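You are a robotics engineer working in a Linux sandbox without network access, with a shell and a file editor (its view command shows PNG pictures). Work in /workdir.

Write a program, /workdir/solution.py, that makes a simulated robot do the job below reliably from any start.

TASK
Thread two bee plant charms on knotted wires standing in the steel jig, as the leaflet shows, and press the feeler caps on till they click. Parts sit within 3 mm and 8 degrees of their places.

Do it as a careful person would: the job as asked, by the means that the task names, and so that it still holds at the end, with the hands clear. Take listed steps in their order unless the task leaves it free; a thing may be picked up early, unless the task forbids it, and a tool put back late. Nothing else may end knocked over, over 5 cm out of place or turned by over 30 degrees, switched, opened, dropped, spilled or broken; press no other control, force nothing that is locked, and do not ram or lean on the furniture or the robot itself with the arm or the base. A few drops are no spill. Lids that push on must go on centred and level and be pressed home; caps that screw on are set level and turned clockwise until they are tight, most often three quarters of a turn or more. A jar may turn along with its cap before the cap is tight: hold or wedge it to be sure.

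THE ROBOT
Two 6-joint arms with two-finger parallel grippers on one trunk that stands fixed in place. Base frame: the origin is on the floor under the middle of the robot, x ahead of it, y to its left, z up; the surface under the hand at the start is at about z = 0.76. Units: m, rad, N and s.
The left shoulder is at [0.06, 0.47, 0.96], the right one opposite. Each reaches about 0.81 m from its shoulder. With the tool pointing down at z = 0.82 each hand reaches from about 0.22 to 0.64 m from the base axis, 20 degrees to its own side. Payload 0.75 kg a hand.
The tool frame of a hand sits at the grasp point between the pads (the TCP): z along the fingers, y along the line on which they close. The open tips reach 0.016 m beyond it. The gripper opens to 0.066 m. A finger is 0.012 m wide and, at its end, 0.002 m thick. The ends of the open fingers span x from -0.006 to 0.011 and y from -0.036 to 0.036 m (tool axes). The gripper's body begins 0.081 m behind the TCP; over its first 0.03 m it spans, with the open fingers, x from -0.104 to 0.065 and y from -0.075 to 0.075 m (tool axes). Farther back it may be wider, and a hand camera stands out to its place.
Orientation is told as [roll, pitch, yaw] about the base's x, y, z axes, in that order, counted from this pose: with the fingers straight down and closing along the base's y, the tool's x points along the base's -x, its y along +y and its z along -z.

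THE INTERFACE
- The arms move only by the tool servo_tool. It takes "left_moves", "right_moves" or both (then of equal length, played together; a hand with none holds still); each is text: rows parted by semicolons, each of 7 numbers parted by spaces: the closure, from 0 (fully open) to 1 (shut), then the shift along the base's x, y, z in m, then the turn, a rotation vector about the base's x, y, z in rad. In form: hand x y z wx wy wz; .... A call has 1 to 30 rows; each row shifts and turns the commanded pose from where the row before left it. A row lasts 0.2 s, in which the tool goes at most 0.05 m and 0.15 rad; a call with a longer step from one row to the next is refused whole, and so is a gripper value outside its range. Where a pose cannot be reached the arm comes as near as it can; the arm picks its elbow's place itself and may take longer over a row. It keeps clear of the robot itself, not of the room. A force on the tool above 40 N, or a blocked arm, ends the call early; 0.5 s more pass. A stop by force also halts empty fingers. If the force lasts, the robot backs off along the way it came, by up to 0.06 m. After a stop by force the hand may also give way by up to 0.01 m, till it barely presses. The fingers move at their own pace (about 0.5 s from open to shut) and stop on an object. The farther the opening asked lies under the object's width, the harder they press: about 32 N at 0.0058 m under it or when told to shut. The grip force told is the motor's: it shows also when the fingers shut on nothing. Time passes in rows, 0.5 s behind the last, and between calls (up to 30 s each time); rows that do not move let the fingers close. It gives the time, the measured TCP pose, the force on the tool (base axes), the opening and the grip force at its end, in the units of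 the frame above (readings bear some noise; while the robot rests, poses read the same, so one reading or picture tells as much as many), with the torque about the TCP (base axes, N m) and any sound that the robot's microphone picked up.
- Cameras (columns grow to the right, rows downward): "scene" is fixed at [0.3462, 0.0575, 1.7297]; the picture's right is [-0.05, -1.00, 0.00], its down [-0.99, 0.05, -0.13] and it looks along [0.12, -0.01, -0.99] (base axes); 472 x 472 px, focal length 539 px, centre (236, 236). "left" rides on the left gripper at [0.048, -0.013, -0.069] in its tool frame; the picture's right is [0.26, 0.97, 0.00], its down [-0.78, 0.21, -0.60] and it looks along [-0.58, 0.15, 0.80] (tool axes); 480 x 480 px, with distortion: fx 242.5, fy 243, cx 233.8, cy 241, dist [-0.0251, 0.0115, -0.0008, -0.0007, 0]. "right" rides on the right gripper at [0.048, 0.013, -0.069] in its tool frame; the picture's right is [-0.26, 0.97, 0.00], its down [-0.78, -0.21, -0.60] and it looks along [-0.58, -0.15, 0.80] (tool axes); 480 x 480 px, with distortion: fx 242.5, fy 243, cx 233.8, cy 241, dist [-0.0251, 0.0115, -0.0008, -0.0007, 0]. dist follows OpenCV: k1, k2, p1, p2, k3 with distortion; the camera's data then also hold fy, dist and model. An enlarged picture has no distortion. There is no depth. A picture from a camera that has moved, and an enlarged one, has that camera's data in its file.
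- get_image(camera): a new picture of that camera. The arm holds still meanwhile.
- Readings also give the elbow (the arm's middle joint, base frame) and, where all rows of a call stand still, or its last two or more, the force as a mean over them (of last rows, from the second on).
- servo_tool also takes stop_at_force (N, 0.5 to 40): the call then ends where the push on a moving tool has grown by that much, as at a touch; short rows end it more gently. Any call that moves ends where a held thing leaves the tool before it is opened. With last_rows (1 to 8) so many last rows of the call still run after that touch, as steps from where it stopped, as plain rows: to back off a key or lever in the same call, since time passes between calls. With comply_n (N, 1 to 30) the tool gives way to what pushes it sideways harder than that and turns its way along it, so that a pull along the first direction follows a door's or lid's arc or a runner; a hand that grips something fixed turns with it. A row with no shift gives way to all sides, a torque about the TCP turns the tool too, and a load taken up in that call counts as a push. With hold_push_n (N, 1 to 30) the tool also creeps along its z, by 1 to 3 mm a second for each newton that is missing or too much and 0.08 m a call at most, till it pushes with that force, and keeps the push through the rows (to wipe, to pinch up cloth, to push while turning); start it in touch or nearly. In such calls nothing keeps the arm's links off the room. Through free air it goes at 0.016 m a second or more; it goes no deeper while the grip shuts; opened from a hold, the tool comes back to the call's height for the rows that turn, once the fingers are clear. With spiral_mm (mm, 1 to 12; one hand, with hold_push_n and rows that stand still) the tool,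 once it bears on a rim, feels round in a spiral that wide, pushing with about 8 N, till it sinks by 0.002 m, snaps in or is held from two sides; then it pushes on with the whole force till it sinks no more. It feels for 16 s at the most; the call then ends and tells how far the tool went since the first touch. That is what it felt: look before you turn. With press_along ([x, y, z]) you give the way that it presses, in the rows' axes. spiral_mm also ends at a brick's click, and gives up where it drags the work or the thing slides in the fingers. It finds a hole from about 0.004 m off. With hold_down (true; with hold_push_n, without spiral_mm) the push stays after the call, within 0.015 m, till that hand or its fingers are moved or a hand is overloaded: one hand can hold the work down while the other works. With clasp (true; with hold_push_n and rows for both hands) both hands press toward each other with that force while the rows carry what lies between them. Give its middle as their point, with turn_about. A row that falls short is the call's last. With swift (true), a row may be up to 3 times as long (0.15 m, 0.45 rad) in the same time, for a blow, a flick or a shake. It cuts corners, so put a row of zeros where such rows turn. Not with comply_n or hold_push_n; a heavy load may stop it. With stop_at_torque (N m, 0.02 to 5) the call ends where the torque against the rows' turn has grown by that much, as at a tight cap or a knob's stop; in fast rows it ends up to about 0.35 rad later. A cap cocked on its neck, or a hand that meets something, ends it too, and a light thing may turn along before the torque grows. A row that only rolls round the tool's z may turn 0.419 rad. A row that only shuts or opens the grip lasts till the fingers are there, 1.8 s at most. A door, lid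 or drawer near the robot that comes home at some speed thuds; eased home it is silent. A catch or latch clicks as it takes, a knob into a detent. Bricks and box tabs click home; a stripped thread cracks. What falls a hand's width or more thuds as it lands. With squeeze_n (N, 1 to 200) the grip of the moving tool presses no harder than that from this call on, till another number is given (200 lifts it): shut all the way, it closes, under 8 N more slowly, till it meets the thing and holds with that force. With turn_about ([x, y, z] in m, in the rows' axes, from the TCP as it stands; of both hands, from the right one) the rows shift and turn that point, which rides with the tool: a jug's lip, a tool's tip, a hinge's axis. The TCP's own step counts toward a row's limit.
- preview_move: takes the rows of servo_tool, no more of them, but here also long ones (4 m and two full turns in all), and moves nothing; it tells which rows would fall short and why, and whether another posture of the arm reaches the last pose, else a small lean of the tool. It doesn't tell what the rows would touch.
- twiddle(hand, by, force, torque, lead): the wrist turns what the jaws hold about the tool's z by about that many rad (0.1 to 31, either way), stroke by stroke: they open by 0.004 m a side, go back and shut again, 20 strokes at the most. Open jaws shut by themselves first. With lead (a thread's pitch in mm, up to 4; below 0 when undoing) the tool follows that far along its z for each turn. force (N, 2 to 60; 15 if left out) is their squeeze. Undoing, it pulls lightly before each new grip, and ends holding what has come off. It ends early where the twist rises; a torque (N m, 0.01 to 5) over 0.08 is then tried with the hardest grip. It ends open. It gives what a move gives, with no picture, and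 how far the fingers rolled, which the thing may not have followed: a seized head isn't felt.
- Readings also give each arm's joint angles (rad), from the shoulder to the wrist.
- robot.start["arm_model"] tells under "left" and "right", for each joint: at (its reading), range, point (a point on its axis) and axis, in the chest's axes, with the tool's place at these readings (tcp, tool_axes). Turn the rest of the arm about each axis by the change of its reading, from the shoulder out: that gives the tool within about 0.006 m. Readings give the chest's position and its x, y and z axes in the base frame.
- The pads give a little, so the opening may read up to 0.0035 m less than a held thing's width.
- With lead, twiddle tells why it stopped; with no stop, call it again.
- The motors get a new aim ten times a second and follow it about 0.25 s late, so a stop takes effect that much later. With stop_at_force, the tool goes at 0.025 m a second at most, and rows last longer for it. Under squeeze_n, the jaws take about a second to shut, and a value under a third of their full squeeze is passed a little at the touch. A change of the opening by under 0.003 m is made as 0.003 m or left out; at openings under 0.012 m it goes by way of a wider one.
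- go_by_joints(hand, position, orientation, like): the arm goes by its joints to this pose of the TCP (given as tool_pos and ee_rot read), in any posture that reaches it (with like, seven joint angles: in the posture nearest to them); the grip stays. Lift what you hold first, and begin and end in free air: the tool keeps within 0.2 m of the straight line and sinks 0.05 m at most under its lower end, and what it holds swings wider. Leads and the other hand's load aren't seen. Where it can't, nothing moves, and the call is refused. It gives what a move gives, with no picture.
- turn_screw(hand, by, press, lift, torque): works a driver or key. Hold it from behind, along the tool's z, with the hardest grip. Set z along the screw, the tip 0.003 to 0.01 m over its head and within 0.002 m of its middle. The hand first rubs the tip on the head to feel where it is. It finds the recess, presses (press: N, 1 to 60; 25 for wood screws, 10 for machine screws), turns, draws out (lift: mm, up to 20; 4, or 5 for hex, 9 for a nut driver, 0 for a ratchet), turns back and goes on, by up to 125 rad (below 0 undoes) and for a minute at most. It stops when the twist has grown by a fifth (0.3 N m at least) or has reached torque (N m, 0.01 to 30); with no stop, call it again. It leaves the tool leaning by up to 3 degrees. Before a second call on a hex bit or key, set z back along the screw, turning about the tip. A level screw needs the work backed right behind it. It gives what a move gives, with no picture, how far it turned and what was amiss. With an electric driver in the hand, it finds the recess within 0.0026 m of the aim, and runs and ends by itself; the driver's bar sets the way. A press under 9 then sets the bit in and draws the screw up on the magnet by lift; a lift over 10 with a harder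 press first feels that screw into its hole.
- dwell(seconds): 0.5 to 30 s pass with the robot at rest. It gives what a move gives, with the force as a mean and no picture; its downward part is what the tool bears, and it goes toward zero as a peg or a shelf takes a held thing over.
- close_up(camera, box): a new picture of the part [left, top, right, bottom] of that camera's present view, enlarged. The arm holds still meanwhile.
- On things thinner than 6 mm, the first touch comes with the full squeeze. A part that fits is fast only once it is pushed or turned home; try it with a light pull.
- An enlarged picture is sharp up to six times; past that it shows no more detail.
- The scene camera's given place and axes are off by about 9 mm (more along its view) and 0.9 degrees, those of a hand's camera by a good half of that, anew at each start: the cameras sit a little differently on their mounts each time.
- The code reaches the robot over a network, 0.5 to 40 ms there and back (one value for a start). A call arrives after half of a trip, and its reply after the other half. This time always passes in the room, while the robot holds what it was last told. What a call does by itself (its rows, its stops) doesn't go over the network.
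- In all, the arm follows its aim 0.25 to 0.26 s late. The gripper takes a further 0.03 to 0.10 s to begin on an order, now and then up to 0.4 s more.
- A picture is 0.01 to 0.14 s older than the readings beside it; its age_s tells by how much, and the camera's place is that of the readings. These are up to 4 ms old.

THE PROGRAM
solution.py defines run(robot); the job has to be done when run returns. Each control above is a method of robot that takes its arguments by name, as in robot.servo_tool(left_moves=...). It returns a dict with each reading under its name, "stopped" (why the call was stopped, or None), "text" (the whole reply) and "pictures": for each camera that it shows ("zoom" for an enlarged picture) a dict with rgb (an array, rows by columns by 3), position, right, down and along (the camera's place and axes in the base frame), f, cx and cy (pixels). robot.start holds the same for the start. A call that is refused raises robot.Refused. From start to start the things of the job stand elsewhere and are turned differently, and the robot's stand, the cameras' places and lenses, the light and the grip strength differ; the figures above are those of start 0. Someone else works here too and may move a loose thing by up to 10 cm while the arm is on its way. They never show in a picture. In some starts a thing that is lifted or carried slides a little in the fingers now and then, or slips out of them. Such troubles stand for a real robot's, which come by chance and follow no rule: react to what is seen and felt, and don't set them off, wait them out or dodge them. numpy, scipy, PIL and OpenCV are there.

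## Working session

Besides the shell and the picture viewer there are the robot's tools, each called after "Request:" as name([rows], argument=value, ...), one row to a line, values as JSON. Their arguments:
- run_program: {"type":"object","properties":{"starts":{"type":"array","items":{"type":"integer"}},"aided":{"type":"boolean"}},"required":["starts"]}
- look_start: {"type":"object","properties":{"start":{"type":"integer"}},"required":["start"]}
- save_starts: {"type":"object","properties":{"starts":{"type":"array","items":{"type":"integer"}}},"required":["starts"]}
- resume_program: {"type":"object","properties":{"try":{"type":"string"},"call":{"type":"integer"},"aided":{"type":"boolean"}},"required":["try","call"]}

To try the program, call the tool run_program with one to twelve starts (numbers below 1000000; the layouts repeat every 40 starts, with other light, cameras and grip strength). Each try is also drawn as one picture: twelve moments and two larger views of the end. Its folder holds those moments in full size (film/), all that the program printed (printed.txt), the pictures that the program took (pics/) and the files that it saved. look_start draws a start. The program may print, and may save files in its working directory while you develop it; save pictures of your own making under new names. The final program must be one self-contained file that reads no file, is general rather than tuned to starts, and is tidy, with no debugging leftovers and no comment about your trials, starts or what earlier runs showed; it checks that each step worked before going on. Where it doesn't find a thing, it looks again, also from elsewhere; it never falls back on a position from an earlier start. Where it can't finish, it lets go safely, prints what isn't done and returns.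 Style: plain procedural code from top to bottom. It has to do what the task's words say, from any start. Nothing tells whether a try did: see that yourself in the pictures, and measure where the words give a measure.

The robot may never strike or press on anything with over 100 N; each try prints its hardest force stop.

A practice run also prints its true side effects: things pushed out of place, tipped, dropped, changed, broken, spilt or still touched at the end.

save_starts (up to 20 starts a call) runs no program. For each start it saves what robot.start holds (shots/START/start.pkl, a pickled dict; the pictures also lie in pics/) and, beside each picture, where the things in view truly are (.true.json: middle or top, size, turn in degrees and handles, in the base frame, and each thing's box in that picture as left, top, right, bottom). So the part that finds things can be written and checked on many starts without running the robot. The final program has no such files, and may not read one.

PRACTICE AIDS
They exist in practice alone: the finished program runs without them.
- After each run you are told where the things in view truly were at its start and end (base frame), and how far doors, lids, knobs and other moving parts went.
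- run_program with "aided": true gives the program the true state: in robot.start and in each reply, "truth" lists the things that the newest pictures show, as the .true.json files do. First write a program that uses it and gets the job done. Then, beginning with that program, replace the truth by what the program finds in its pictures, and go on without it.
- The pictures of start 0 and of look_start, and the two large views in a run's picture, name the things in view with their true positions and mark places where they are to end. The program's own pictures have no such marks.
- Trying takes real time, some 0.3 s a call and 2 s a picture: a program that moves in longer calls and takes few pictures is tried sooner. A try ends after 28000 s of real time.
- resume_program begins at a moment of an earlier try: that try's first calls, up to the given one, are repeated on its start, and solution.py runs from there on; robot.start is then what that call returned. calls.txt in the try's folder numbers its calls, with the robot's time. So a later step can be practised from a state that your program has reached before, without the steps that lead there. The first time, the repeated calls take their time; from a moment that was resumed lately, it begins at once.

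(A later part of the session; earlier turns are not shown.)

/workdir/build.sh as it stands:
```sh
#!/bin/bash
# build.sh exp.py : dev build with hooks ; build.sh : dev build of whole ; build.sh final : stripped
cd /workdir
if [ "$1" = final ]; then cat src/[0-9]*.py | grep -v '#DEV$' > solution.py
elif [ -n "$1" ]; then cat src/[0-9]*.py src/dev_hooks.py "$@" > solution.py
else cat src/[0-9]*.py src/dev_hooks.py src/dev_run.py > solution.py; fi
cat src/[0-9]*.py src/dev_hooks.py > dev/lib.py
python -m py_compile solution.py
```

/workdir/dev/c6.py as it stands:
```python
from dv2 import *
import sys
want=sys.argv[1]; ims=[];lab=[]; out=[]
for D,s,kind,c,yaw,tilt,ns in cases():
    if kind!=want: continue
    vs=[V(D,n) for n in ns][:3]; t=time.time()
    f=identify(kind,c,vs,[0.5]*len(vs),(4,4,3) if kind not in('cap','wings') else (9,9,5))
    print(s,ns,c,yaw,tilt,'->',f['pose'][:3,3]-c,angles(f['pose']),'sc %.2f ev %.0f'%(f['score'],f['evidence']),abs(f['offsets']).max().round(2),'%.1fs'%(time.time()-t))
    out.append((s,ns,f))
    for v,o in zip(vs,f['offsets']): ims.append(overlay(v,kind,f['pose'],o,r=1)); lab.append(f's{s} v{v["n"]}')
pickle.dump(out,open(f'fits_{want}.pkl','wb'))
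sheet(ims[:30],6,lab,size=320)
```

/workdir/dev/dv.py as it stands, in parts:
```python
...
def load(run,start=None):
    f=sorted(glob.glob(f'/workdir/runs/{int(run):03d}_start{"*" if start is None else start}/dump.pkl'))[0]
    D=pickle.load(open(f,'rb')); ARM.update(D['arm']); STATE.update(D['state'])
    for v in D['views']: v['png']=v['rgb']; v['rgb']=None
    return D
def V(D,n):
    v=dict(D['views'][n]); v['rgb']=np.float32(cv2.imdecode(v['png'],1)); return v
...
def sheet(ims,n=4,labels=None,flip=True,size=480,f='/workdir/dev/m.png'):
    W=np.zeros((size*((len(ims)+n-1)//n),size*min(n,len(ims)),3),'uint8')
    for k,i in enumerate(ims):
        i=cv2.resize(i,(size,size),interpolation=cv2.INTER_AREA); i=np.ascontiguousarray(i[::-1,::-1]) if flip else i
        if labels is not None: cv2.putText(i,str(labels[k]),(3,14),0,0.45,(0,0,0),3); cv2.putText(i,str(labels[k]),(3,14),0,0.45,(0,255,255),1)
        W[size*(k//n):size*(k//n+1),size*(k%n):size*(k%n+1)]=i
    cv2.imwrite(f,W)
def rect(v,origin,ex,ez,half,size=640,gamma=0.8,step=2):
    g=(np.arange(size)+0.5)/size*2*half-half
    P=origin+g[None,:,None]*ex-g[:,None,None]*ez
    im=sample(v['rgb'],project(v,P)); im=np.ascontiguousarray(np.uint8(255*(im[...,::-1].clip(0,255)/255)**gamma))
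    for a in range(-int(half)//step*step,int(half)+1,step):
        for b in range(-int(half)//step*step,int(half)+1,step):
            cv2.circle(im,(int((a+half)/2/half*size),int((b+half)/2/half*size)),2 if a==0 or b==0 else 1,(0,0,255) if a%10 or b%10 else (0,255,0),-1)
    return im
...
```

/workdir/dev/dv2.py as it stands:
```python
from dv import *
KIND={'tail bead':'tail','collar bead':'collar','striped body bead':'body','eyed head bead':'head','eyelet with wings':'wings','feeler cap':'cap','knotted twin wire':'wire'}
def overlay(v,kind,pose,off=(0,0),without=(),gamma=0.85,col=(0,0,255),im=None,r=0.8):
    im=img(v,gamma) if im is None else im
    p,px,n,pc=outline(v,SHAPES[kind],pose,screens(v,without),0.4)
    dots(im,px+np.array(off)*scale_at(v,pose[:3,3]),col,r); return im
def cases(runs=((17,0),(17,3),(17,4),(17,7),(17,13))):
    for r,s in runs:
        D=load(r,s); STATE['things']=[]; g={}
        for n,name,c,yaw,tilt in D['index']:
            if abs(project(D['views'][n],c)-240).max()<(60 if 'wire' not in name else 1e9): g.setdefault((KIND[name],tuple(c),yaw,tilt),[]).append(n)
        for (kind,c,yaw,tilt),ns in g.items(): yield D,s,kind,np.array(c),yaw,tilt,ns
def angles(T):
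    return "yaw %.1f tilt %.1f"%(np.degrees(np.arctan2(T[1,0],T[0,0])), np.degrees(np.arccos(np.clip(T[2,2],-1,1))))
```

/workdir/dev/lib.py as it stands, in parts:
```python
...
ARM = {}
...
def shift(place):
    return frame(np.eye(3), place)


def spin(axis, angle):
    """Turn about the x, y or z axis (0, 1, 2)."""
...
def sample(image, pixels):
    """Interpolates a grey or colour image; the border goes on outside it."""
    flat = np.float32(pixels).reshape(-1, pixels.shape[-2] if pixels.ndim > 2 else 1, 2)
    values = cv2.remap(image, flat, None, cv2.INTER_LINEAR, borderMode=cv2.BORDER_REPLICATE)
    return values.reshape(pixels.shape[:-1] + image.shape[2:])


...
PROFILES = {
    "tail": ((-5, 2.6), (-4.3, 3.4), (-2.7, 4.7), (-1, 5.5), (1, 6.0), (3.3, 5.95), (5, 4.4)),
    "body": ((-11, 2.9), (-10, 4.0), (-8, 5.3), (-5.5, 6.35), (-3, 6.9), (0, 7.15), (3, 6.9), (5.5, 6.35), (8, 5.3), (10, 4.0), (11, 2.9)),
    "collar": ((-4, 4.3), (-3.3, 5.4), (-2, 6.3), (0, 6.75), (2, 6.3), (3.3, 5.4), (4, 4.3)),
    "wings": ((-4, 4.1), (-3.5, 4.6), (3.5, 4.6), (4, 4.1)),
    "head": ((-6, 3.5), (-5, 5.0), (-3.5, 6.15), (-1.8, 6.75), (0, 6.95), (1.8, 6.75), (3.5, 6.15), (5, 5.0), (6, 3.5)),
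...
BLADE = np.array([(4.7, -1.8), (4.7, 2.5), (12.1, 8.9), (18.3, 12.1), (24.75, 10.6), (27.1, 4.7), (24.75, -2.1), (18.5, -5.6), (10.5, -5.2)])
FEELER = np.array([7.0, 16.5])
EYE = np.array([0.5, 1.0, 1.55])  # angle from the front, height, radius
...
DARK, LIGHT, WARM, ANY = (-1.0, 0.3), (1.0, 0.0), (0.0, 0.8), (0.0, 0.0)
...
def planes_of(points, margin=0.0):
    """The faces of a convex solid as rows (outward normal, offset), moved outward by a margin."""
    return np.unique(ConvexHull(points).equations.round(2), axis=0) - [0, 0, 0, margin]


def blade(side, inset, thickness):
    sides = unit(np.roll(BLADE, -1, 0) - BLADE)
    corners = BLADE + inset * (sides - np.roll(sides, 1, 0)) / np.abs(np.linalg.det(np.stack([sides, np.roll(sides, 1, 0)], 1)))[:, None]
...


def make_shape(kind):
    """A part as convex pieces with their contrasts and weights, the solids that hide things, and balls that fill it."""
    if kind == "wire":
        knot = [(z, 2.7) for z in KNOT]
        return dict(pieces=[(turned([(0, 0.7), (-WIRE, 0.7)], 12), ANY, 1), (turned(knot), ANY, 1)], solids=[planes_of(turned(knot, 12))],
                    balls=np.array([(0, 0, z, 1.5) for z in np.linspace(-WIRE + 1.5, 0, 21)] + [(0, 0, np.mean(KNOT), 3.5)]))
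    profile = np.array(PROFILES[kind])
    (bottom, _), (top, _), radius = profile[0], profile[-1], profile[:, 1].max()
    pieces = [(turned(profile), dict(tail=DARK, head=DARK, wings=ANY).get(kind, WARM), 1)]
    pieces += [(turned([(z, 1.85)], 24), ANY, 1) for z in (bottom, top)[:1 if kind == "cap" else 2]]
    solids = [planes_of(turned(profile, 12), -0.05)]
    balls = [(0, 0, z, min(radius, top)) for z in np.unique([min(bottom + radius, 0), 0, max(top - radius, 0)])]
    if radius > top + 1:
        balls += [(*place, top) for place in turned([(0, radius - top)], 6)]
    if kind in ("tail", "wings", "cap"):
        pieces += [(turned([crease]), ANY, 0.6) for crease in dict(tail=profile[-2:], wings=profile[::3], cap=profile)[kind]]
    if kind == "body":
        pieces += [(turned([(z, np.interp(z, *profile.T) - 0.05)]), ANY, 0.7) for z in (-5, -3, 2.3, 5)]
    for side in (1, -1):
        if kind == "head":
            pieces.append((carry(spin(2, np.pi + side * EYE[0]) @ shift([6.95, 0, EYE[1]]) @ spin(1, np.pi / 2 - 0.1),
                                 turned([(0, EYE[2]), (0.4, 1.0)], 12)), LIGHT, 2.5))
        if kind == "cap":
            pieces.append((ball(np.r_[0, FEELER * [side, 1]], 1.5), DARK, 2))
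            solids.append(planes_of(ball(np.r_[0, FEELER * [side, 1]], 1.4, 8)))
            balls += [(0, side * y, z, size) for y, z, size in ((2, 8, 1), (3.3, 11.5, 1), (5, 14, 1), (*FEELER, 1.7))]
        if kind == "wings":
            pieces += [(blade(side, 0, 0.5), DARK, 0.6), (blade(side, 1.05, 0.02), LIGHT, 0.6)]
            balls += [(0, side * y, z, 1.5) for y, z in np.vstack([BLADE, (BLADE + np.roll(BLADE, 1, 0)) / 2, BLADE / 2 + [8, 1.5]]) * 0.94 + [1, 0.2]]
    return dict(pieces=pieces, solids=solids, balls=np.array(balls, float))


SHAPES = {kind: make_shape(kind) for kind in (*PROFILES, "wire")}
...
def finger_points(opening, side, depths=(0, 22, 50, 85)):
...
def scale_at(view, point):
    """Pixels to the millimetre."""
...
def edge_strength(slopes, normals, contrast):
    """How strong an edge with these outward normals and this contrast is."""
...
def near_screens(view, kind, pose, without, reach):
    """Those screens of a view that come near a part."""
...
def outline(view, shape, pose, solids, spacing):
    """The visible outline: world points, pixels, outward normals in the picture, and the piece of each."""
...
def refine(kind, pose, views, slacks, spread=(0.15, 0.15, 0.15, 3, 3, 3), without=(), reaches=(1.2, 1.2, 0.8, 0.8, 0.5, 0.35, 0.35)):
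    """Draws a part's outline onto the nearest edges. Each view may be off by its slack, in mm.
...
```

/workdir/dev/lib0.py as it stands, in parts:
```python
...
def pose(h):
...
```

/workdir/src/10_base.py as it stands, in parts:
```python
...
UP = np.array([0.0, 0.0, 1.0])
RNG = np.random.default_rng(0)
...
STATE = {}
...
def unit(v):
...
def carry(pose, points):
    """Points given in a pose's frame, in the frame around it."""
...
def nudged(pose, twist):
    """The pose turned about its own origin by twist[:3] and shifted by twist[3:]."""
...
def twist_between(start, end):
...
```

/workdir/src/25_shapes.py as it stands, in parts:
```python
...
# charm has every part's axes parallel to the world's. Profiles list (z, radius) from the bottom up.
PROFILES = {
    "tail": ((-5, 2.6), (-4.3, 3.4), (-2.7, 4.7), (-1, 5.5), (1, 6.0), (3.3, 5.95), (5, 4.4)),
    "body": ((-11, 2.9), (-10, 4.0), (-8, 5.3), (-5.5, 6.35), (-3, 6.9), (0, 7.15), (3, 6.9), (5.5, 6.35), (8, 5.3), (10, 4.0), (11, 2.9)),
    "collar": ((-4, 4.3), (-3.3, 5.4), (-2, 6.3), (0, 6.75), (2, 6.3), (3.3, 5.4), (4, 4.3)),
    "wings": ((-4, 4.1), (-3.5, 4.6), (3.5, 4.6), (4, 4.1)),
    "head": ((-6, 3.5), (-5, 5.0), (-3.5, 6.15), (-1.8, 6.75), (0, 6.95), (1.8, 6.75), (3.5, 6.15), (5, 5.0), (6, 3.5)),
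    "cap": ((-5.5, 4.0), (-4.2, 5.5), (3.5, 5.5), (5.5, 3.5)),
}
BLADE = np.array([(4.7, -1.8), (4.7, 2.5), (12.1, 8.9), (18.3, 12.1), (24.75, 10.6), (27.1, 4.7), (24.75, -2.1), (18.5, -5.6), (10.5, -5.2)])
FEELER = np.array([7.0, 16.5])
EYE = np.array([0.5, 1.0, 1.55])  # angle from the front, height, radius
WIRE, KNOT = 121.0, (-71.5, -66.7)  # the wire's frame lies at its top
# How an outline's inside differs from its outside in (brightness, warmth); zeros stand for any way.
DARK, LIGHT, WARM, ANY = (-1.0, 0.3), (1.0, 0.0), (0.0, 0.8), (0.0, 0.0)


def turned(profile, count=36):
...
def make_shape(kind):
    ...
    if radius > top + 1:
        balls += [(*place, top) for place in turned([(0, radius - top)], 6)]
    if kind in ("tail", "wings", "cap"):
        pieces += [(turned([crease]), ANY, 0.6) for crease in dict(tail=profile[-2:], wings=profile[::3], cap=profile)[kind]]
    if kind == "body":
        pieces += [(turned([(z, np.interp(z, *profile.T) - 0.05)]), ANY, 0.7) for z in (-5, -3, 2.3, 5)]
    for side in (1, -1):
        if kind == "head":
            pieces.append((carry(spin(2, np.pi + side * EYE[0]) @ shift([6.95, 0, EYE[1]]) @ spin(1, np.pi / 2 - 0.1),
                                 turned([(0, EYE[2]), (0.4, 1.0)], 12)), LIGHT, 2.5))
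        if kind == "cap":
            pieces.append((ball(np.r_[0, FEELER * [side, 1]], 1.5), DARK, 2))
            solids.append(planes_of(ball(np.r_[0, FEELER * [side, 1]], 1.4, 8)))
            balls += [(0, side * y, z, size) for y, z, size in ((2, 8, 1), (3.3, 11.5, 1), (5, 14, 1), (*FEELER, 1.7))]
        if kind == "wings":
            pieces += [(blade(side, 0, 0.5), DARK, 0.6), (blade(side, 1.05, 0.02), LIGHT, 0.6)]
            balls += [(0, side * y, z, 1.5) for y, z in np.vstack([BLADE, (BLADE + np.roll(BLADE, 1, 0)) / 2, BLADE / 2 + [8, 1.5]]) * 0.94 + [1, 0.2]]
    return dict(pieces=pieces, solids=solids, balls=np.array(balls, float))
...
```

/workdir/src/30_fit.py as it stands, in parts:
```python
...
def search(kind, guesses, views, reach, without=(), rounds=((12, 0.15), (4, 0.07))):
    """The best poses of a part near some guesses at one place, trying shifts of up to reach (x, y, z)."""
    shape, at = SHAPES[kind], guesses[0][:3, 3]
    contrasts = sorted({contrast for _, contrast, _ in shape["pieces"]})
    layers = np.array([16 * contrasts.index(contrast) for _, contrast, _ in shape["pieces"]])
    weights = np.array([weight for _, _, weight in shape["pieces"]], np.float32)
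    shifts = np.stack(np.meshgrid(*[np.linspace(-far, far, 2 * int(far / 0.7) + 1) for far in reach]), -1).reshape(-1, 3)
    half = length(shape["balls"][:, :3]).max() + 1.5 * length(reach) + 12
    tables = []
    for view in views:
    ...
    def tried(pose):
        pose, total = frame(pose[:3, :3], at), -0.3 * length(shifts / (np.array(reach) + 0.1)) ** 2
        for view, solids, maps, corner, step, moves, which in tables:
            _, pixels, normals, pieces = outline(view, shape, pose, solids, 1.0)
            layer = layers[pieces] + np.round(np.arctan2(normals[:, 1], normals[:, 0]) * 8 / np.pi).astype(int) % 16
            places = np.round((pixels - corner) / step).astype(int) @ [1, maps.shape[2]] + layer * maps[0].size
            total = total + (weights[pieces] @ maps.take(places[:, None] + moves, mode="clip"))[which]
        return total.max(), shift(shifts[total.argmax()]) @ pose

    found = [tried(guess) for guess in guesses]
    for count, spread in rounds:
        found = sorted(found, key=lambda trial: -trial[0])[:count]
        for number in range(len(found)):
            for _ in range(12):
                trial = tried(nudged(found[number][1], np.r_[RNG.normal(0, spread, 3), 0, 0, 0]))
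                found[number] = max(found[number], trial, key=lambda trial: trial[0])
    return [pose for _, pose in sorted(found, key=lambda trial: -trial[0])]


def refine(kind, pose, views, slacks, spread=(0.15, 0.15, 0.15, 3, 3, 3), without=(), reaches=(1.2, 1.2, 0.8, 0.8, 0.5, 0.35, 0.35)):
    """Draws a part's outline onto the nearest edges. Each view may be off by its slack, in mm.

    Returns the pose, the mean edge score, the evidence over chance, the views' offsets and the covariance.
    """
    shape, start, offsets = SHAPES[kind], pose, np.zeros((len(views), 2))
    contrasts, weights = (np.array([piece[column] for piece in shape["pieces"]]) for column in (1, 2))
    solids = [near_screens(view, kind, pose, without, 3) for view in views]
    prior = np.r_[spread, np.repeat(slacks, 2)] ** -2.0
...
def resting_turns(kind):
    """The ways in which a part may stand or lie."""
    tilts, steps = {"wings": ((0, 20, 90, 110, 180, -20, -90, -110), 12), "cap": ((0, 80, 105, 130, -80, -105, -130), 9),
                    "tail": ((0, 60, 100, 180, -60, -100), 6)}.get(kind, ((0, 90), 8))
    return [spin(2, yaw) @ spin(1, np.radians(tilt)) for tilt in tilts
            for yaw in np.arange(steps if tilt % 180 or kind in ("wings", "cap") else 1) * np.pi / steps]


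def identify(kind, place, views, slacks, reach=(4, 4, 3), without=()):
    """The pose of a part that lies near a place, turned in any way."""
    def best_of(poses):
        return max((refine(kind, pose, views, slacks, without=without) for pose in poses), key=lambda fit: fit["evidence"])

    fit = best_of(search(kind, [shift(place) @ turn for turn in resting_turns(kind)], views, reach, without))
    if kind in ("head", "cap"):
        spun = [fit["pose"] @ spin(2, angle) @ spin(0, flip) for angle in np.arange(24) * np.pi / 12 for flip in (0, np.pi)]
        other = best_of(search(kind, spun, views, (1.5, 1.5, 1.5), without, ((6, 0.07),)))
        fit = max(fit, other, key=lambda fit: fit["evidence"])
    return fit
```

```bash
cd /workdir && python - <<'E'
s=open('src/25_shapes.py').read()
s=s.replace('for z in (-5, -3, 2.3, 5)]','for z in STRIPES]').replace('(z, 1.85)','(z, MOUTH)').replace('blade(side, 1.05, 0.02)','blade(side, BORDER, 0.02)')
s=s.replace('FEELER = np.array','STRIPES, MOUTH, BORDER = (-5, -3, 2.3, 5), 1.85, 1.05\nFEELER = np.array')
open('src/25_shapes.py','w').write(s)
E
./build.sh dev/xh.py dev/x4.py; cd dev; cat > c7.py <<'E'
import lib
from dv2 import *
import sys
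kind=sys.argv[1]
fits={(s,tuple(ns)):f for s,ns,f in pickle.load(open(f'fits_{kind}.pkl','rb'))}
inst=[]
for D,s,k,c,yaw,tilt,ns in cases():
    if k!=kind: continue
    vs=[V(D,n) for n in ns][:3]; T=fits[s,tuple(ns)]['pose']; spread=(0.15,)*3+(3,)*3
    if kind in('head','tail','collar','body'):
        if tilt: continue
        T=shift(T[:3,3])@spin(2,np.radians(yaw+90)); spread=(0.003,0.003,0.1,3,3,3)
    f=refine(kind,T,vs,[0.5]*len(vs),spread)
    for v,o in zip(vs,f['offsets']): v['centre']=v['centre']+o*scale_at(v,T[:3,3])
    inst.append([vs,f['pose'],spread,dict(ARM),[near_screens(v,kind,T,(),3) for v in vs]])
P={'tail':[2.6,-4.3,3.4,-2.7,4.7,-1,5.5,1,6,3.3,5.95,4.4,5,1.85],'collar':[4,4.3,5.4,6.3,6.75,1.85],'head':[6,3.5,5,6.15,6.75,6.95,1.85,0.5,1,1.55],
   'body':[11,2.9,4,5.3,6.35,6.9,7.15,-5,-3,2.3,5,1.85],'cap':[5.1,4,-3.9,5.5,3.3,3.5,7.5,16.2,1.85],'wings':[4,4.1,3.5,4.6,1.05,1.85,*BLADE.ravel()]}[kind]
def sym(l): return [(-z,r) for z,r in l if z>0]+l[::-1]
def setp(p):
    if kind=='tail': PROFILES[kind]=[(-p[12],p[0]),p[1:3],p[3:5],p[5:7],p[7:9],p[9:11],(p[12],p[11])]; lib.MOUTH=p[13]
    if kind=='collar': PROFILES[kind]=sym([(p[0],p[1]),(3.3,p[2]),(2,p[3]),(0,p[4])]); lib.MOUTH=p[5]
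    if kind=='head': PROFILES[kind]=sym([(p[0],p[1]),(5,p[2]),(3.5,p[3]),(1.8,p[4]),(0,p[5])]); lib.MOUTH=p[6]; lib.EYE=np.array(p[7:])
    if kind=='body': PROFILES[kind]=sym([(p[0],p[1]),(10,p[2]),(8,p[3]),(5.5,p[4]),(3,p[5]),(0,p[6])]); lib.STRIPES=p[7:11]; lib.MOUTH=p[11]
    if kind=='cap': PROFILES[kind]=[(-p[0],p[1]),(p[2],p[3]),(p[4],p[3]),(p[0],p[5])]; lib.FEELER=np.array(p[6:8]); lib.MOUTH=p[8]
    if kind=='wings': PROFILES[kind]=sym([(p[0],p[1]),(p[2],p[3])]); lib.BORDER=p[4]; lib.MOUTH=p[5]; lib.BLADE=np.reshape(p[6:],(-1,2))
    SHAPES[kind]=make_shape(kind)
def score(p):
    setp(p); tot=0; cnt=0; sh=SHAPES[kind]; con=np.array([q[1] for q in sh['pieces']])
    for vs,T,_,_,sol in inst:
        for v,so in zip(vs,sol):
            pt,px,n,pc=outline(v,sh,T,so,0.15)
            if len(px): tot+=np.sqrt(np.minimum(edge_strength(sample(v['slopes'],px),n,con[pc]),0.25)).sum(); cnt+=len(px)
    return tot/cnt
P=np.array(P,float)
for it,step in enumerate((0.2,0.15,0.1,0.1,0.06,0.04,0.03)):
    best=score(P)
    for i in range(len(P)):
        st=step*(0.15 if kind=='head' and i==7 else 1)
        for d in (1,-1):
            for _ in range(3):
                Q=P.copy(); Q[i]+=d*st; sc=score(Q)
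                if sc>best: best,P=sc,Q
                else: break
    setp(P)
    for I in inst:
        ARM.update(I[3]); f=refine(kind,I[1],I[0],[0.5]*len(I[0]),I[2],reaches=(1,0.6,0.35,0.35)); I[1]=f['pose']
        for v,o in zip(I[0],f['offsets']): v['centre']=v['centre']+o*scale_at(v,I[1][:3,3])
print(kind,'%.3f'%best,P.round(2).tolist())
E
export OMP_NUM_THREADS=1; (for k in wings tail collar; do python c7.py $k; done > o1) & (for k in body head cap; do python c7.py $k; done > o2); wait; cat o1 o2
```

```text
wings 0.337 [4.1, 3.8, 3.6, 4.5, 0.85, -0.01, 4.65, -1.88, 4.64, 2.5, 12.27, 8.9, 18.3, 11.81, 24.95, 10.34, 27.56, 4.57, 24.75, -2.24, 18.3, -5.8, 10.44, -5.37]
tail 0.249 [2.12, -4.13, 3.29, -2.46, 4.7, -0.75, 5.5, 0.28, 5.8, 3.34, 5.99, 4.5, 4.9, 1.85]
collar 0.265 [3.76, 3.85, 5.4, 6.32, 6.71, 1.81]
body 0.286 [11.06, 2.8, 4.14, 5.35, 6.41, 6.93, 7.07, -4.91, -3.15, 2.1, 4.46, 1.85]
head 0.256 [6.04, 2.51, 4.88, 6.06, 6.62, 6.74, 1.87, 0.48, 0.9, 1.59]
cap 0.289 [5.24, 3.96, -3.71, 5.46, 3.29, 3.45, 7.5, 16.3, 1.96]
```

```bash
cd /workdir && python - <<'E'
s=open('src/25_shapes.py').read()
i=s.index('PROFILES = {'); j=s.index('WIRE, KNOT')
s=s[:i]+'''PROFILES = {
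    "tail": ((-5, 2.3), (-4.15, 3.3), (-2.45, 4.7), (-0.75, 5.5), (0.9, 5.95), (3.35, 6.0), (5, 4.45)),
    "body": ((-11, 2.85), (-10, 4.15), (-8, 5.35), (-4.95, 6.5), (-3.15, 6.9), (0, 7.07), (2.1, 6.95), (4.45, 6.65),
             (8, 5.35), (10, 4.15), (11, 2.85)),
    "collar": ((-3.9, 3.6), (-3.3, 5.4), (-2, 6.35), (0, 6.75), (2, 6.35), (3.3, 5.4), (3.9, 3.6)),
    "wings": ((-4.05, 3.9), (-3.55, 4.5), (3.55, 4.5), (4.05, 3.9)),
    "head": ((-6.03, 2.6), (-5.7, 3.8), (-5, 4.9), (-3.5, 6.08), (-1.8, 6.63), (0, 6.76), (1.8, 6.63), (3.5, 6.08),
             (5, 4.9), (5.7, 3.8), (6.03, 2.6)),
    "cap": ((-5.25, 3.96), (-3.7, 5.47), (3.3, 5.47), (5.25, 3.45)),
}
BLADE = np.array([(4.65, -1.9), (4.65, 2.5), (12.3, 8.9), (18.3, 11.8), (24.95, 10.35), (27.55, 4.55), (24.75, -2.25),
                  (18.3, -5.8), (10.45, -5.4)])
FEELER = np.array([7.5, 16.3])
MOUTH = 1.87  # radius of a hole at the bead's face
'''+s[j:]
s=s.replace('blade(side, BORDER, 0.02)','blade(side, 0.85, 0.02)')
s=s.replace('''spin(2, np.pi + side * EYE[0]) @ shift([6.95, 0, EYE[1]]) @ spin(1, np.pi / 2 - 0.1),
                                 turned([(0, EYE[2]), (0.4, 1.0)], 12)), LIGHT, 2.5))''','''spin(2, np.pi + side * 0.48) @ shift([6.85, 0, 0.9]) @ spin(1, np.pi / 2 - 0.1),
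                                 turned([(0, 1.57), (0.4, 1.0)], 12)), LIGHT, 3))''')
s=s.replace('''        pieces += [(turned([(z, np.interp(z, *profile.T) - 0.05)]), ANY, 0.7) for z in STRIPES]''','''        bands = ((0, 4, WARM), (3, 5, COLD), (4, 7, WARM), (6, 8, COLD), (7, 11, WARM))
        pieces[:1] = [(turned(profile[first:last]), contrast, 1) for first, last, contrast in bands]''')
s=s.replace('DARK, LIGHT, WARM, ANY = (-1.0, 0.3), (1.0, 0.0), (0.0, 0.8), (0.0, 0.0)','DARK, LIGHT, WARM, COLD, ANY = (-1.0, 0.3), (1.0, 0.0), (0.0, 0.8), (-0.7, -0.3), (0.0, 0.0)')
s=s.replace('(turned([(z, MOUTH)], 24), ANY, 1)','(turned([(z, MOUTH)], 24), ANY, 2)')
open('src/25_shapes.py','w').write(s)
s=open('src/30_fit.py').read()
i=s.index('    if kind in ("head", "cap"):\n        spun')
s=s[:i]+'''    spins = 24 if kind in ("head", "cap") else 1
    spun = [fit["pose"] @ spin(2, angle) @ spin(0, flip) for angle in np.arange(spins) * np.pi / 12 for flip in (0, np.pi)]
    return max(fit, best_of(search(kind, spun, views, (1.5, 1.5, 1.5), without, ((6, 0.07),))), key=lambda fit: fit["evidence"])


'''
s=s.replace('''    return [spin(2, yaw) @ spin(1, np.radians(tilt)) for tilt in tilts
            for yaw in np.arange(steps if tilt % 180 or kind in ("wings", "cap") else 1) * np.pi / steps]''','''    turns = [spin(2, yaw) @ spin(1, np.radians(tilt)) for tilt in tilts
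             for yaw in np.arange(steps if tilt % 180 or kind in ("wings", "cap") else 1) * np.pi / steps]
    return [turn @ spin(2, angle) for turn in turns for angle in np.arange(12 if kind == "head" else 1) * np.pi / 6]''')
open('src/30_fit.py','w').write(s)
E
./build.sh dev/xh.py dev/x4.py; cd dev; python - <<'E'
s=open('c6.py').read()
s=s.replace("    out.append","    if not tilt and kind!='wings': g=refine(kind,shift(f['pose'][:3,3])@spin(2,np.radians(yaw+90)),vs,[0.5]*len(vs)); print('      from truth: ev %.0f'%g['evidence'],angles(g['pose']))\n    out.append").replace("print(s,ns,c,","print(s,ns[0],")
s=s.replace("sheet(ims[:30],6,lab,size=320)","sheet(ims[:30],6,lab,size=320,f=f'm_{want}.png')")
open('c6.py','w').write(s)
E
export OMP_NUM_THREADS=1; (python c6.py body | grep -v truth > o1; python c6.py tail >> o1; python c6.py collar | grep -v truth >> o1) & (python c6.py head > o2); wait; cat o1 o2
```

```text
0 32 19.0 0 -> [ 1.24 -0.17  0.76] yaw -15.6 tilt 0.4 sc 0.80 ev 229 0.63 1.1s
0 62 -106.0 0 -> [ 0.66 -0.05  0.47] yaw -14.5 tilt 0.3 sc 0.81 ev 229 0.53 1.1s
3 22 104.0 85 -> [1.29 0.29 0.12] yaw -101.1 tilt 84.9 sc 0.77 ev 189 0.77 1.1s
3 50 -147.0 0 -> [ 0.97 -0.53  1.13] yaw 4.7 tilt 0.1 sc 0.83 ev 239 0.26 1.1s
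4 27 -5.0 95 -> [-0.29 -0.25 -0.1 ] yaw -177.8 tilt 95.8 sc 0.76 ev 213 0.36 1.1s
4 58 179.0 0 -> [ 0.51 -0.02  0.53] yaw 0.5 tilt 0.6 sc 0.78 ev 224 0.58 1.1s
7 30 18.0 0 -> [1.08 0.1  0.66] yaw -1.8 tilt 0.2 sc 0.81 ev 228 0.34 1.1s
7 44 64.0 0 -> [ 0.87 -0.28  1.05] yaw 4.1 tilt 0.8 sc 0.71 ev 196 0.45 1.1s
13 31 88.0 0 -> [0.75 0.15 0.38] yaw -5.3 tilt 0.4 sc 0.81 ev 227 0.34 1.1s
13 54 28.0 85 -> [1.05 0.16 0.02] yaw 17.7 tilt 85.2 sc 0.78 ev 216 0.91 1.1s
0 28 -90.0 0 -> [ 0.79 -0.48  0.16] yaw 156.4 tilt 0.3 sc 0.79 ev 82 0.12 0.5s
      from truth: ev 82 yaw -0.8 tilt 0.3
0 54 -90.0 0 -> [ 0.71  0.01 -0.19] yaw 5.7 tilt 1.1 sc 0.73 ev 74 0.17 0.5s
      from truth: ev 73 yaw 0.4 tilt 0.7
3 25 -90.0 0 -> [ 1.29  0.38 -0.67] yaw -68.3 tilt 1.1 sc 0.79 ev 88 0.57 0.5s
      from truth: ev 87 yaw 0.9 tilt 1.0
3 46 -90.0 0 -> [ 0.34 -0.21  0.46] yaw 5.4 tilt 18.4 sc 0.68 ev 65 0.08 0.5s
      from truth: ev 83 yaw -0.6 tilt 0.3
4 30 -90.0 0 -> [0.97 0.07 0.4 ] yaw 3.5 tilt 0.9 sc 0.79 ev 85 0.59 0.5s
      from truth: ev 84 yaw 1.2 tilt 0.7
4 54 -90.0 0 -> [ 0.69 -0.18  0.22] yaw 20.7 tilt 0.8 sc 0.77 ev 81 0.44 0.5s
      from truth: ev 82 yaw 0.4 tilt 0.6
7 36 -90.0 0 -> [ 1.   -0.68  0.32] yaw 67.5 tilt 0.3 sc 0.80 ev 89 0.12 0.5s
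      from truth: ev 89 yaw -0.9 tilt 0.3
7 52 -90.0 0 -> [ 0.97  0.24 -0.15] yaw -1.3 tilt 0.9 sc 0.78 ev 82 0.69 0.5s
      from truth: ev 82 yaw -1.5 tilt 0.7
13 27 -90.0 0 -> [ 0.56 -0.76  0.35] yaw -2.5 tilt 0.2 sc 0.78 ev 83 0.18 0.5s
      from truth: ev 83 yaw 0.4 tilt 0.2
13 46 -90.0 0 -> [0.86 0.62 0.26] yaw 44.2 tilt 1.4 sc 0.81 ev 91 0.86 0.5s
      from truth: ev 90 yaw 0.9 tilt 0.9
0 30 -90.0 0 -> [ 0.55 -0.46  0.55] yaw 8.3 tilt 1.3 sc 0.80 ev 58 0.31 0.4s
0 56 -90.0 0 -> [ 0.81 -0.59  0.37] yaw -1.5 tilt 1.7 sc 0.82 ev 61 0.18 0.4s
3 27 -90.0 0 -> [ 1.35 -0.74  0.97] yaw 16.7 tilt 179.2 sc 0.82 ev 63 0.17 0.4s
3 48 -90.0 0 -> [ 0.74 -0.52  1.01] yaw -18.4 tilt 179.1 sc 0.81 ev 61 0.11 0.4s
4 32 -90.0 0 -> [0.85 0.51 0.89] yaw -1.1 tilt 1.2 sc 0.80 ev 58 0.16 0.3s
4 56 -90.0 0 -> [0.59 0.45 0.92] yaw -3.4 tilt 179.0 sc 0.85 ev 65 0.46 0.3s
7 38 -90.0 0 -> [ 0.49 -0.99  0.92] yaw -0.2 tilt 178.8 sc 0.82 ev 61 0.34 0.3s
7 54 -90.0 0 -> [0.76 0.89 0.64] yaw 15.2 tilt 1.4 sc 0.85 ev 67 0.71 0.3s
13 29 -90.0 0 -> [0.79 0.49 1.23] yaw -4.8 tilt 179.2 sc 0.83 ev 62 0.21 0.3s
13 48 -90.0 0 -> [1.11 0.03 1.17] yaw 23.8 tilt 179.5 sc 0.83 ev 65 0.79 0.3s
0 22 -43.0 0 -> [ 0.51 -0.46  0.6 ] yaw -46.5 tilt 97.2 sc 0.63 ev 109 0.33 1.1s
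      from truth: ev 146 yaw 46.4 tilt 0.4
0 25 104.0 0 -> [ 0.45 -0.33  0.44] yaw -30.6 tilt 86.7 sc 0.64 ev 102 0.19 1.1s
      from truth: ev 117 yaw -165.4 tilt 0.6
3 38 -85.0 99 -> [ 0.51 -1.02  0.48] yaw 87.6 tilt 91.2 sc 0.77 ev 119 0.33 1.1s
3 53 -39.0 0 -> [ 0.75 -0.16  0.6 ] yaw 50.8 tilt 0.4 sc 0.81 ev 171 0.61 1.1s
      from truth: ev 171 yaw 50.7 tilt 0.5
4 38 22.0 180 -> [ 1.47  0.38 -0.2 ] yaw -66.7 tilt 178.7 sc 0.70 ev 128 0.71 1.1s
4 41 176.0 0 -> [0.48 0.18 0.64] yaw -93.8 tilt 0.5 sc 0.76 ev 123 0.29 1.1s
      from truth: ev 123 yaw -93.8 tilt 0.5
7 17 98.0 81 -> [1.09 0.7  1.14] yaw -108.9 tilt 79.9 sc 0.79 ev 169 0.31 1.1s
7 33 -56.0 0 -> [0.86 0.19 0.54] yaw 34.2 tilt 0.1 sc 0.80 ev 157 0.41 1.1s
      from truth: ev 157 yaw 34.2 tilt 0.1
13 43 171.0 0 -> [0.86 0.72 0.91] yaw -99.1 tilt 1.1 sc 0.74 ev 132 0.74 1.1s
      from truth: ev 131 yaw -99.1 tilt 1.0
13 62 115.0 0 -> [1.17 0.8  0.11] yaw -154.9 tilt 0.4 sc 0.81 ev 128 0.24 1.1s
      from truth: ev 128 yaw -155.1 tilt 0.4
```

```bash
cd /workdir && python - <<'E'
s=open('src/30_fit.py').read()
i=s.index('    found = [tried(guess) for guess in guesses]'); j=s.index('def refine')
s=s[:i]+'''    found = sorted((tried(guess) for guess in guesses), key=lambda trial: -trial[0])
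    by_tilt = {round(pose[2, 2], 1): pose for _, pose in found[::-1]}
    for count, spread in rounds:
        found = sorted(found, key=lambda trial: -trial[0])[:count]
        for number in range(len(found)):
            for _ in range(12):
                trial = tried(nudged(found[number][1], np.r_[RNG.normal(0, spread, 3), 0, 0, 0]))
                found[number] = max(found[number], trial, key=lambda trial: trial[0])
    return [pose for _, pose in found] + list(by_tilt.values())


'''+s[j:]
s=s.replace('''"tail": ((0, 60, 100, 180, -60, -100), 6)}''','''"tail": ((0, 60, 100, 180, -60, -100), 6), "head": ((0, 90, 180, -90), 6)}''')
s=s.replace('"""The best poses of a part near some guesses at one place, trying shifts of up to reach (x, y, z)."""','"""The best poses of a part near some guesses at one place, and the best guess of each tilt. Shifts go up to reach."""')
open('src/30_fit.py','w').write(s)
E
./build.sh dev/xh.py dev/x4.py; cd dev; cat > c8.py <<'E'
from dv2 import *
ims=[];lab=[]
for D,s,kind,c,yaw,tilt,ns in cases():
    if kind!='wire': continue
    vs=[V(D,n) for n in ns]; t=time.time()
    foot=np.array([54,95*np.sign(c[1]),34.]); best=[]
    for a in np.arange(8)*np.pi/4:
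      for lean in (0.02,):
        T=shift(foot)@spin(2,a)@spin(1,lean)@spin(2,-a)@shift([0,0,99])
        best.append(refine('wire',T,vs,[0.4]*len(vs),(0.02,0.02,0.01,2,2,1)))
    f=max(best,key=lambda f:f['evidence']); T=f['pose']
    print(s,ns,T[:3,3],carry(T,[0,0,-99])-foot,angles(T),'sc %.2f ev %.0f'%(f['score'],f['evidence']),abs(f['offsets']).max().round(2),[round(b['evidence']) for b in best])
    for v,o in zip(vs,f['offsets']):
        v['centre']=v['centre']+o*scale_at(v,T[:3,3])
        z=-4 if v['n']%2!=ns[0]%2 else -64
        p=carry(T,[0,0,z]); ex=unit(np.cross(UP,v['pose'][:3,3]-p))
        im=rect(v,p,ex,T[:3,2],12,480,step=2)[:,180:300]; ims.append(im)
W=np.vstack([np.hstack((ims[k:k+16]+[ims[0]*0]*16)[:16]) for k in range(0,len(ims),16)]); cv2.imwrite('m.png',W)
E
export OMP_NUM_THREADS=1; python c6.py head > o2 & python c8.py; wait; cat o2 | grep -v truth
```

```text
0 [35, 36, 37, 38] [ 52.76  95.87 133.41] [ 0.38 -0.2   0.43] yaw 0.0 tilt 1.1 sc 0.74 ev 144 0.2 [92, 107, 137, 144, 143, 144, 114, 108]
0 [58, 59, 60, 61] [ 53.33 -97.22 133.14] [ 0.93 -0.78  0.17] yaw -0.0 tilt 1.2 sc 0.77 ev 119 0.1 [83, 76, 92, 100, 72, 119, 118, 83]
3 [34, 35, 36, 37] [ 54.41  96.57 132.99] [ 0.7  -0.46  0.01] yaw -0.0 tilt 1.2 sc 0.78 ev 130 0.17 [100, 129, 130, 129, 129, 101, 52, 47]
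3 [61, 62, 63, 64] [ 52.99 -96.36 133.1 ] [ 1.5  -1.    0.13] yaw 0.0 tilt 1.5 sc 0.76 ev 136 0.35 [63, 38, 62, 112, 136, 135, 135, 106]
4 [34, 35, 36, 37] [ 51.44  95.82 133.15] [-0.4  -0.1   0.18] yaw 0.0 tilt 1.4 sc 0.72 ev 120 0.07 [69, 83, 107, 114, 120, 114, 105, 82]
4 [61, 62, 63, 64] [ 52.4  -95.61 132.91] [-0.1   0.81 -0.06] yaw -0.0 tilt 1.2 sc 0.77 ev 105 0.08 [56, 84, 84, 88, 105, 104, 78, 54]
7 [40, 41, 42, 43] [ 52.37  93.65 133.27] [ 1.21 -0.32  0.31] yaw -0.0 tilt 1.7 sc 0.74 ev 119 0.08 [97, 98, 118, 69, 53, 119, 100, 96]
7 [56, 57, 58, 59] [ 53.9  -96.63 133.25] [ 1.1  -0.14  0.27] yaw 0.0 tilt 1.1 sc 0.67 ev 112 0.15 [104, 110, 78, 63, 62, 64, 112, 103]
13 [34, 35, 36, 37] [ 53.33  96.43 132.82] [ 0.74 -0.03 -0.16] yaw 0.0 tilt 1.2 sc 0.81 ev 141 0.24 [126, 128, 141, 141, 75, 75, 60, 58]
13 [50, 51, 52, 53] [ 53.71 -96.49 132.87] [ 0.61  0.12 -0.11] yaw 0.0 tilt 1.1 sc 0.80 ev 130 0.23 [98, 51, 42, 110, 110, 120, 130, 129]
0 22 -43.0 0 -> [ 0.51 -0.44  0.31] yaw 46.5 tilt 0.5 sc 0.79 ev 146 0.38 1.1s
0 25 104.0 0 -> [ 0.48 -0.16  0.33] yaw 110.6 tilt 179.7 sc 0.78 ev 122 0.32 1.1s
3 38 -85.0 99 -> [ 0.49 -1.03  0.43] yaw 100.4 tilt 99.8 sc 0.69 ev 118 0.23 1.1s
3 53 -39.0 0 -> [ 0.76 -0.17  0.61] yaw 50.7 tilt 0.5 sc 0.81 ev 171 0.61 1.1s
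4 38 22.0 180 -> [ 1.34  0.34 -0.24] yaw -12.1 tilt 179.2 sc 0.67 ev 128 0.77 1.1s
4 41 176.0 0 -> [0.47 0.18 0.64] yaw -93.7 tilt 0.5 sc 0.76 ev 123 0.3 1.1s
7 17 98.0 81 -> [1.09 0.7  1.14] yaw -108.9 tilt 79.9 sc 0.79 ev 169 0.31 1.1s
7 33 -56.0 0 -> [0.86 0.19 0.54] yaw 34.2 tilt 0.1 sc 0.80 ev 157 0.41 1.1s
13 43 171.0 0 -> [0.87 0.72 0.92] yaw -99.1 tilt 1.0 sc 0.74 ev 131 0.74 1.1s
13 62 115.0 0 -> [1.17 0.8  0.11] yaw -154.9 tilt 0.4 sc 0.81 ev 128 0.24 1.1s
```

View /workdir/dev/m.png

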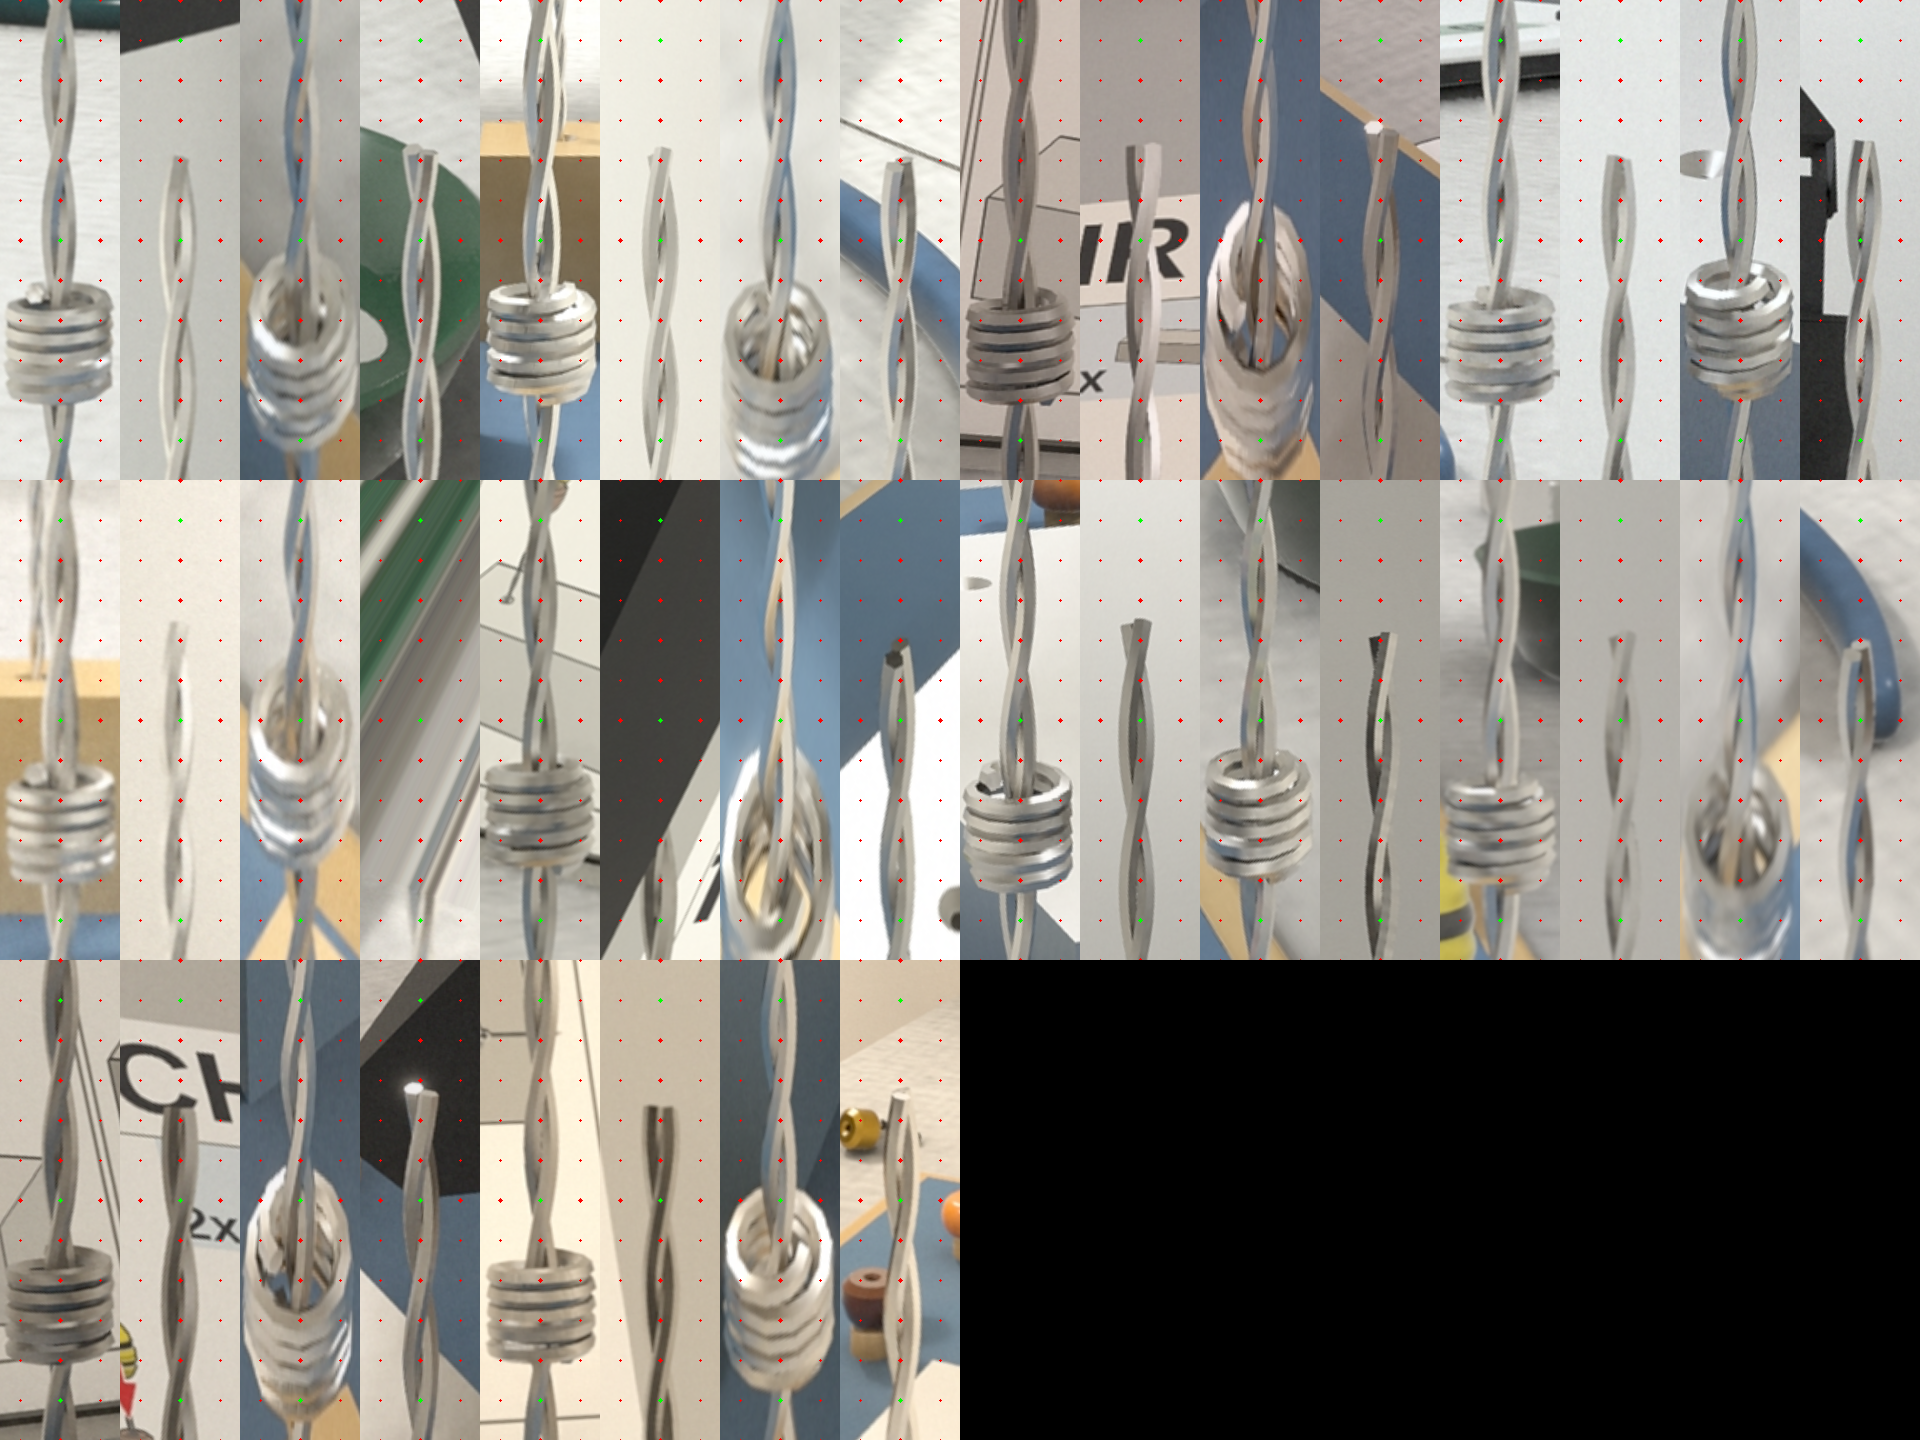

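```bash
cd /workdir/dev; cat > c9.py <<'E'
from dv2 import *
ims=[];lab=[]
def fit_fingers(v):
    h=v['camera']; op=v['arms'][h][1]
    SHAPES['fingers']=dict(pieces=[(finger_points(op,s,(0,22,50))-[4,0,14],DARK,1) for s in (1,-1)],solids=[planes_of(finger_points(op,s,(0,22,50))-[4,0,14],-0.1) for s in (1,-1)],balls=np.array([[0,s*op/2,0,10.] for s in (1,-1)]))
    v['pose']=shift([0,0,600])@ARM[h]['mount']; v['arms']={}
    T=shift([4,0,614.])
    T=search('fingers',[T],[v],(3,3,3),rounds=())[0]
    f=refine('fingers',T,[v],[0.01],(0.01,0.01,0.01,3,3,3))
    print(h,op,v['f'],twist_between(shift([4,0,614.]),f['pose'])*[1e3,1e3,1e3,1,1,1],'sc %.2f ev %.0f'%(f['score'],f['evidence']))
    ims.append(overlay(v,'fingers',f['pose'],r=1)); lab.append(f'{h} {op:.0f}')
for r,s,ns in ((13,0,range(16,23)),(13,3,(16,18,20)),(14,None,range(32,38)),(16,2,(17,18,22,25))):
    D=load(r,s); STATE['things']=[]
    for n in ns: fit_fingers(V(D,n))
sheet(ims,5,lab,size=384)
E
python c9.py
```

```text
left 66.0 239.2 [ 5.1  55.92  5.93  1.1  -0.67 -2.21] sc 0.56 ev 102
left 49.9 239.2 [ 7.27 60.01 10.56  0.93 -0.36 -1.46] sc 0.52 ev 97
left 35.0 239.2 [-33.77  32.84   2.54   0.44  -0.84  -0.32] sc 0.44 ev 61
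left 25.1 239.2 [ 7.15 61.3   4.94  0.94 -0.73 -1.68] sc 0.50 ev 87
left 14.1 239.2 [ 0.4  52.25 -0.11  0.58 -0.19 -1.45] sc 0.48 ev 74
left 7.9 239.2 [-33.01  51.89 -30.69  -0.44   0.11   0.48] sc 0.50 ev 80
left 0.0 239.2 [13.23 66.71  8.02 -0.23 -0.32 -1.01] sc 0.45 ev 52
left 66.10000000000001 239.2 [-23.09 -32.51 -10.1    1.29  -1.03  -1.04] sc 0.50 ev 79
left 35.0 239.2 [10.62 58.16 -5.77  1.28 -1.26 -2.28] sc 0.51 ev 96
left 14.1 239.2 [ -7.38  60.36 -18.08   0.44  -0.37  -0.38] sc 0.46 ev 68
left 65.8 448.3 [-4.61  8.12  0.3   0.79 -1.05 -1.55] sc 0.57 ev 45
left 44.900000000000006 448.3 [ 1.37 42.35 -1.    0.89 -0.91 -1.81] sc 0.57 ev 59
left 24.9 448.3 [-0.99 55.35  2.74  0.33 -0.2  -0.36] sc 0.46 ev 41
left 13.899999999999999 1004.7 [ 5.46  0.58  5.93 -2.15 -2.07  0.24] sc 0.34 ev 5
left 9.5 1004.7 [ 3.82  1.13 -1.37 -0.79 -0.42  0.01] sc 0.29 ev -1
left 0.0 1004.7 [ 3.13 -0.12  1.41 -1.02  1.24 -1.63] sc 0.41 ev 10
left 22.3 1092.9 [-6.65  1.4   4.51  1.44 -1.   -1.71] sc 0.54 ev 19
left 13.6 1089.4 [-9.23  2.21 -1.43  0.36 -1.04  0.3 ] sc 0.55 ev 23
left 13.6 1099.0 [-12.36   2.14  -1.14   0.43  -0.97   0.42] sc 0.62 ev 29
left 23.599999999999998 1109.6 [-0.58  0.8  -0.01  1.36 -0.92 -1.45] sc 0.44 ev 12
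```

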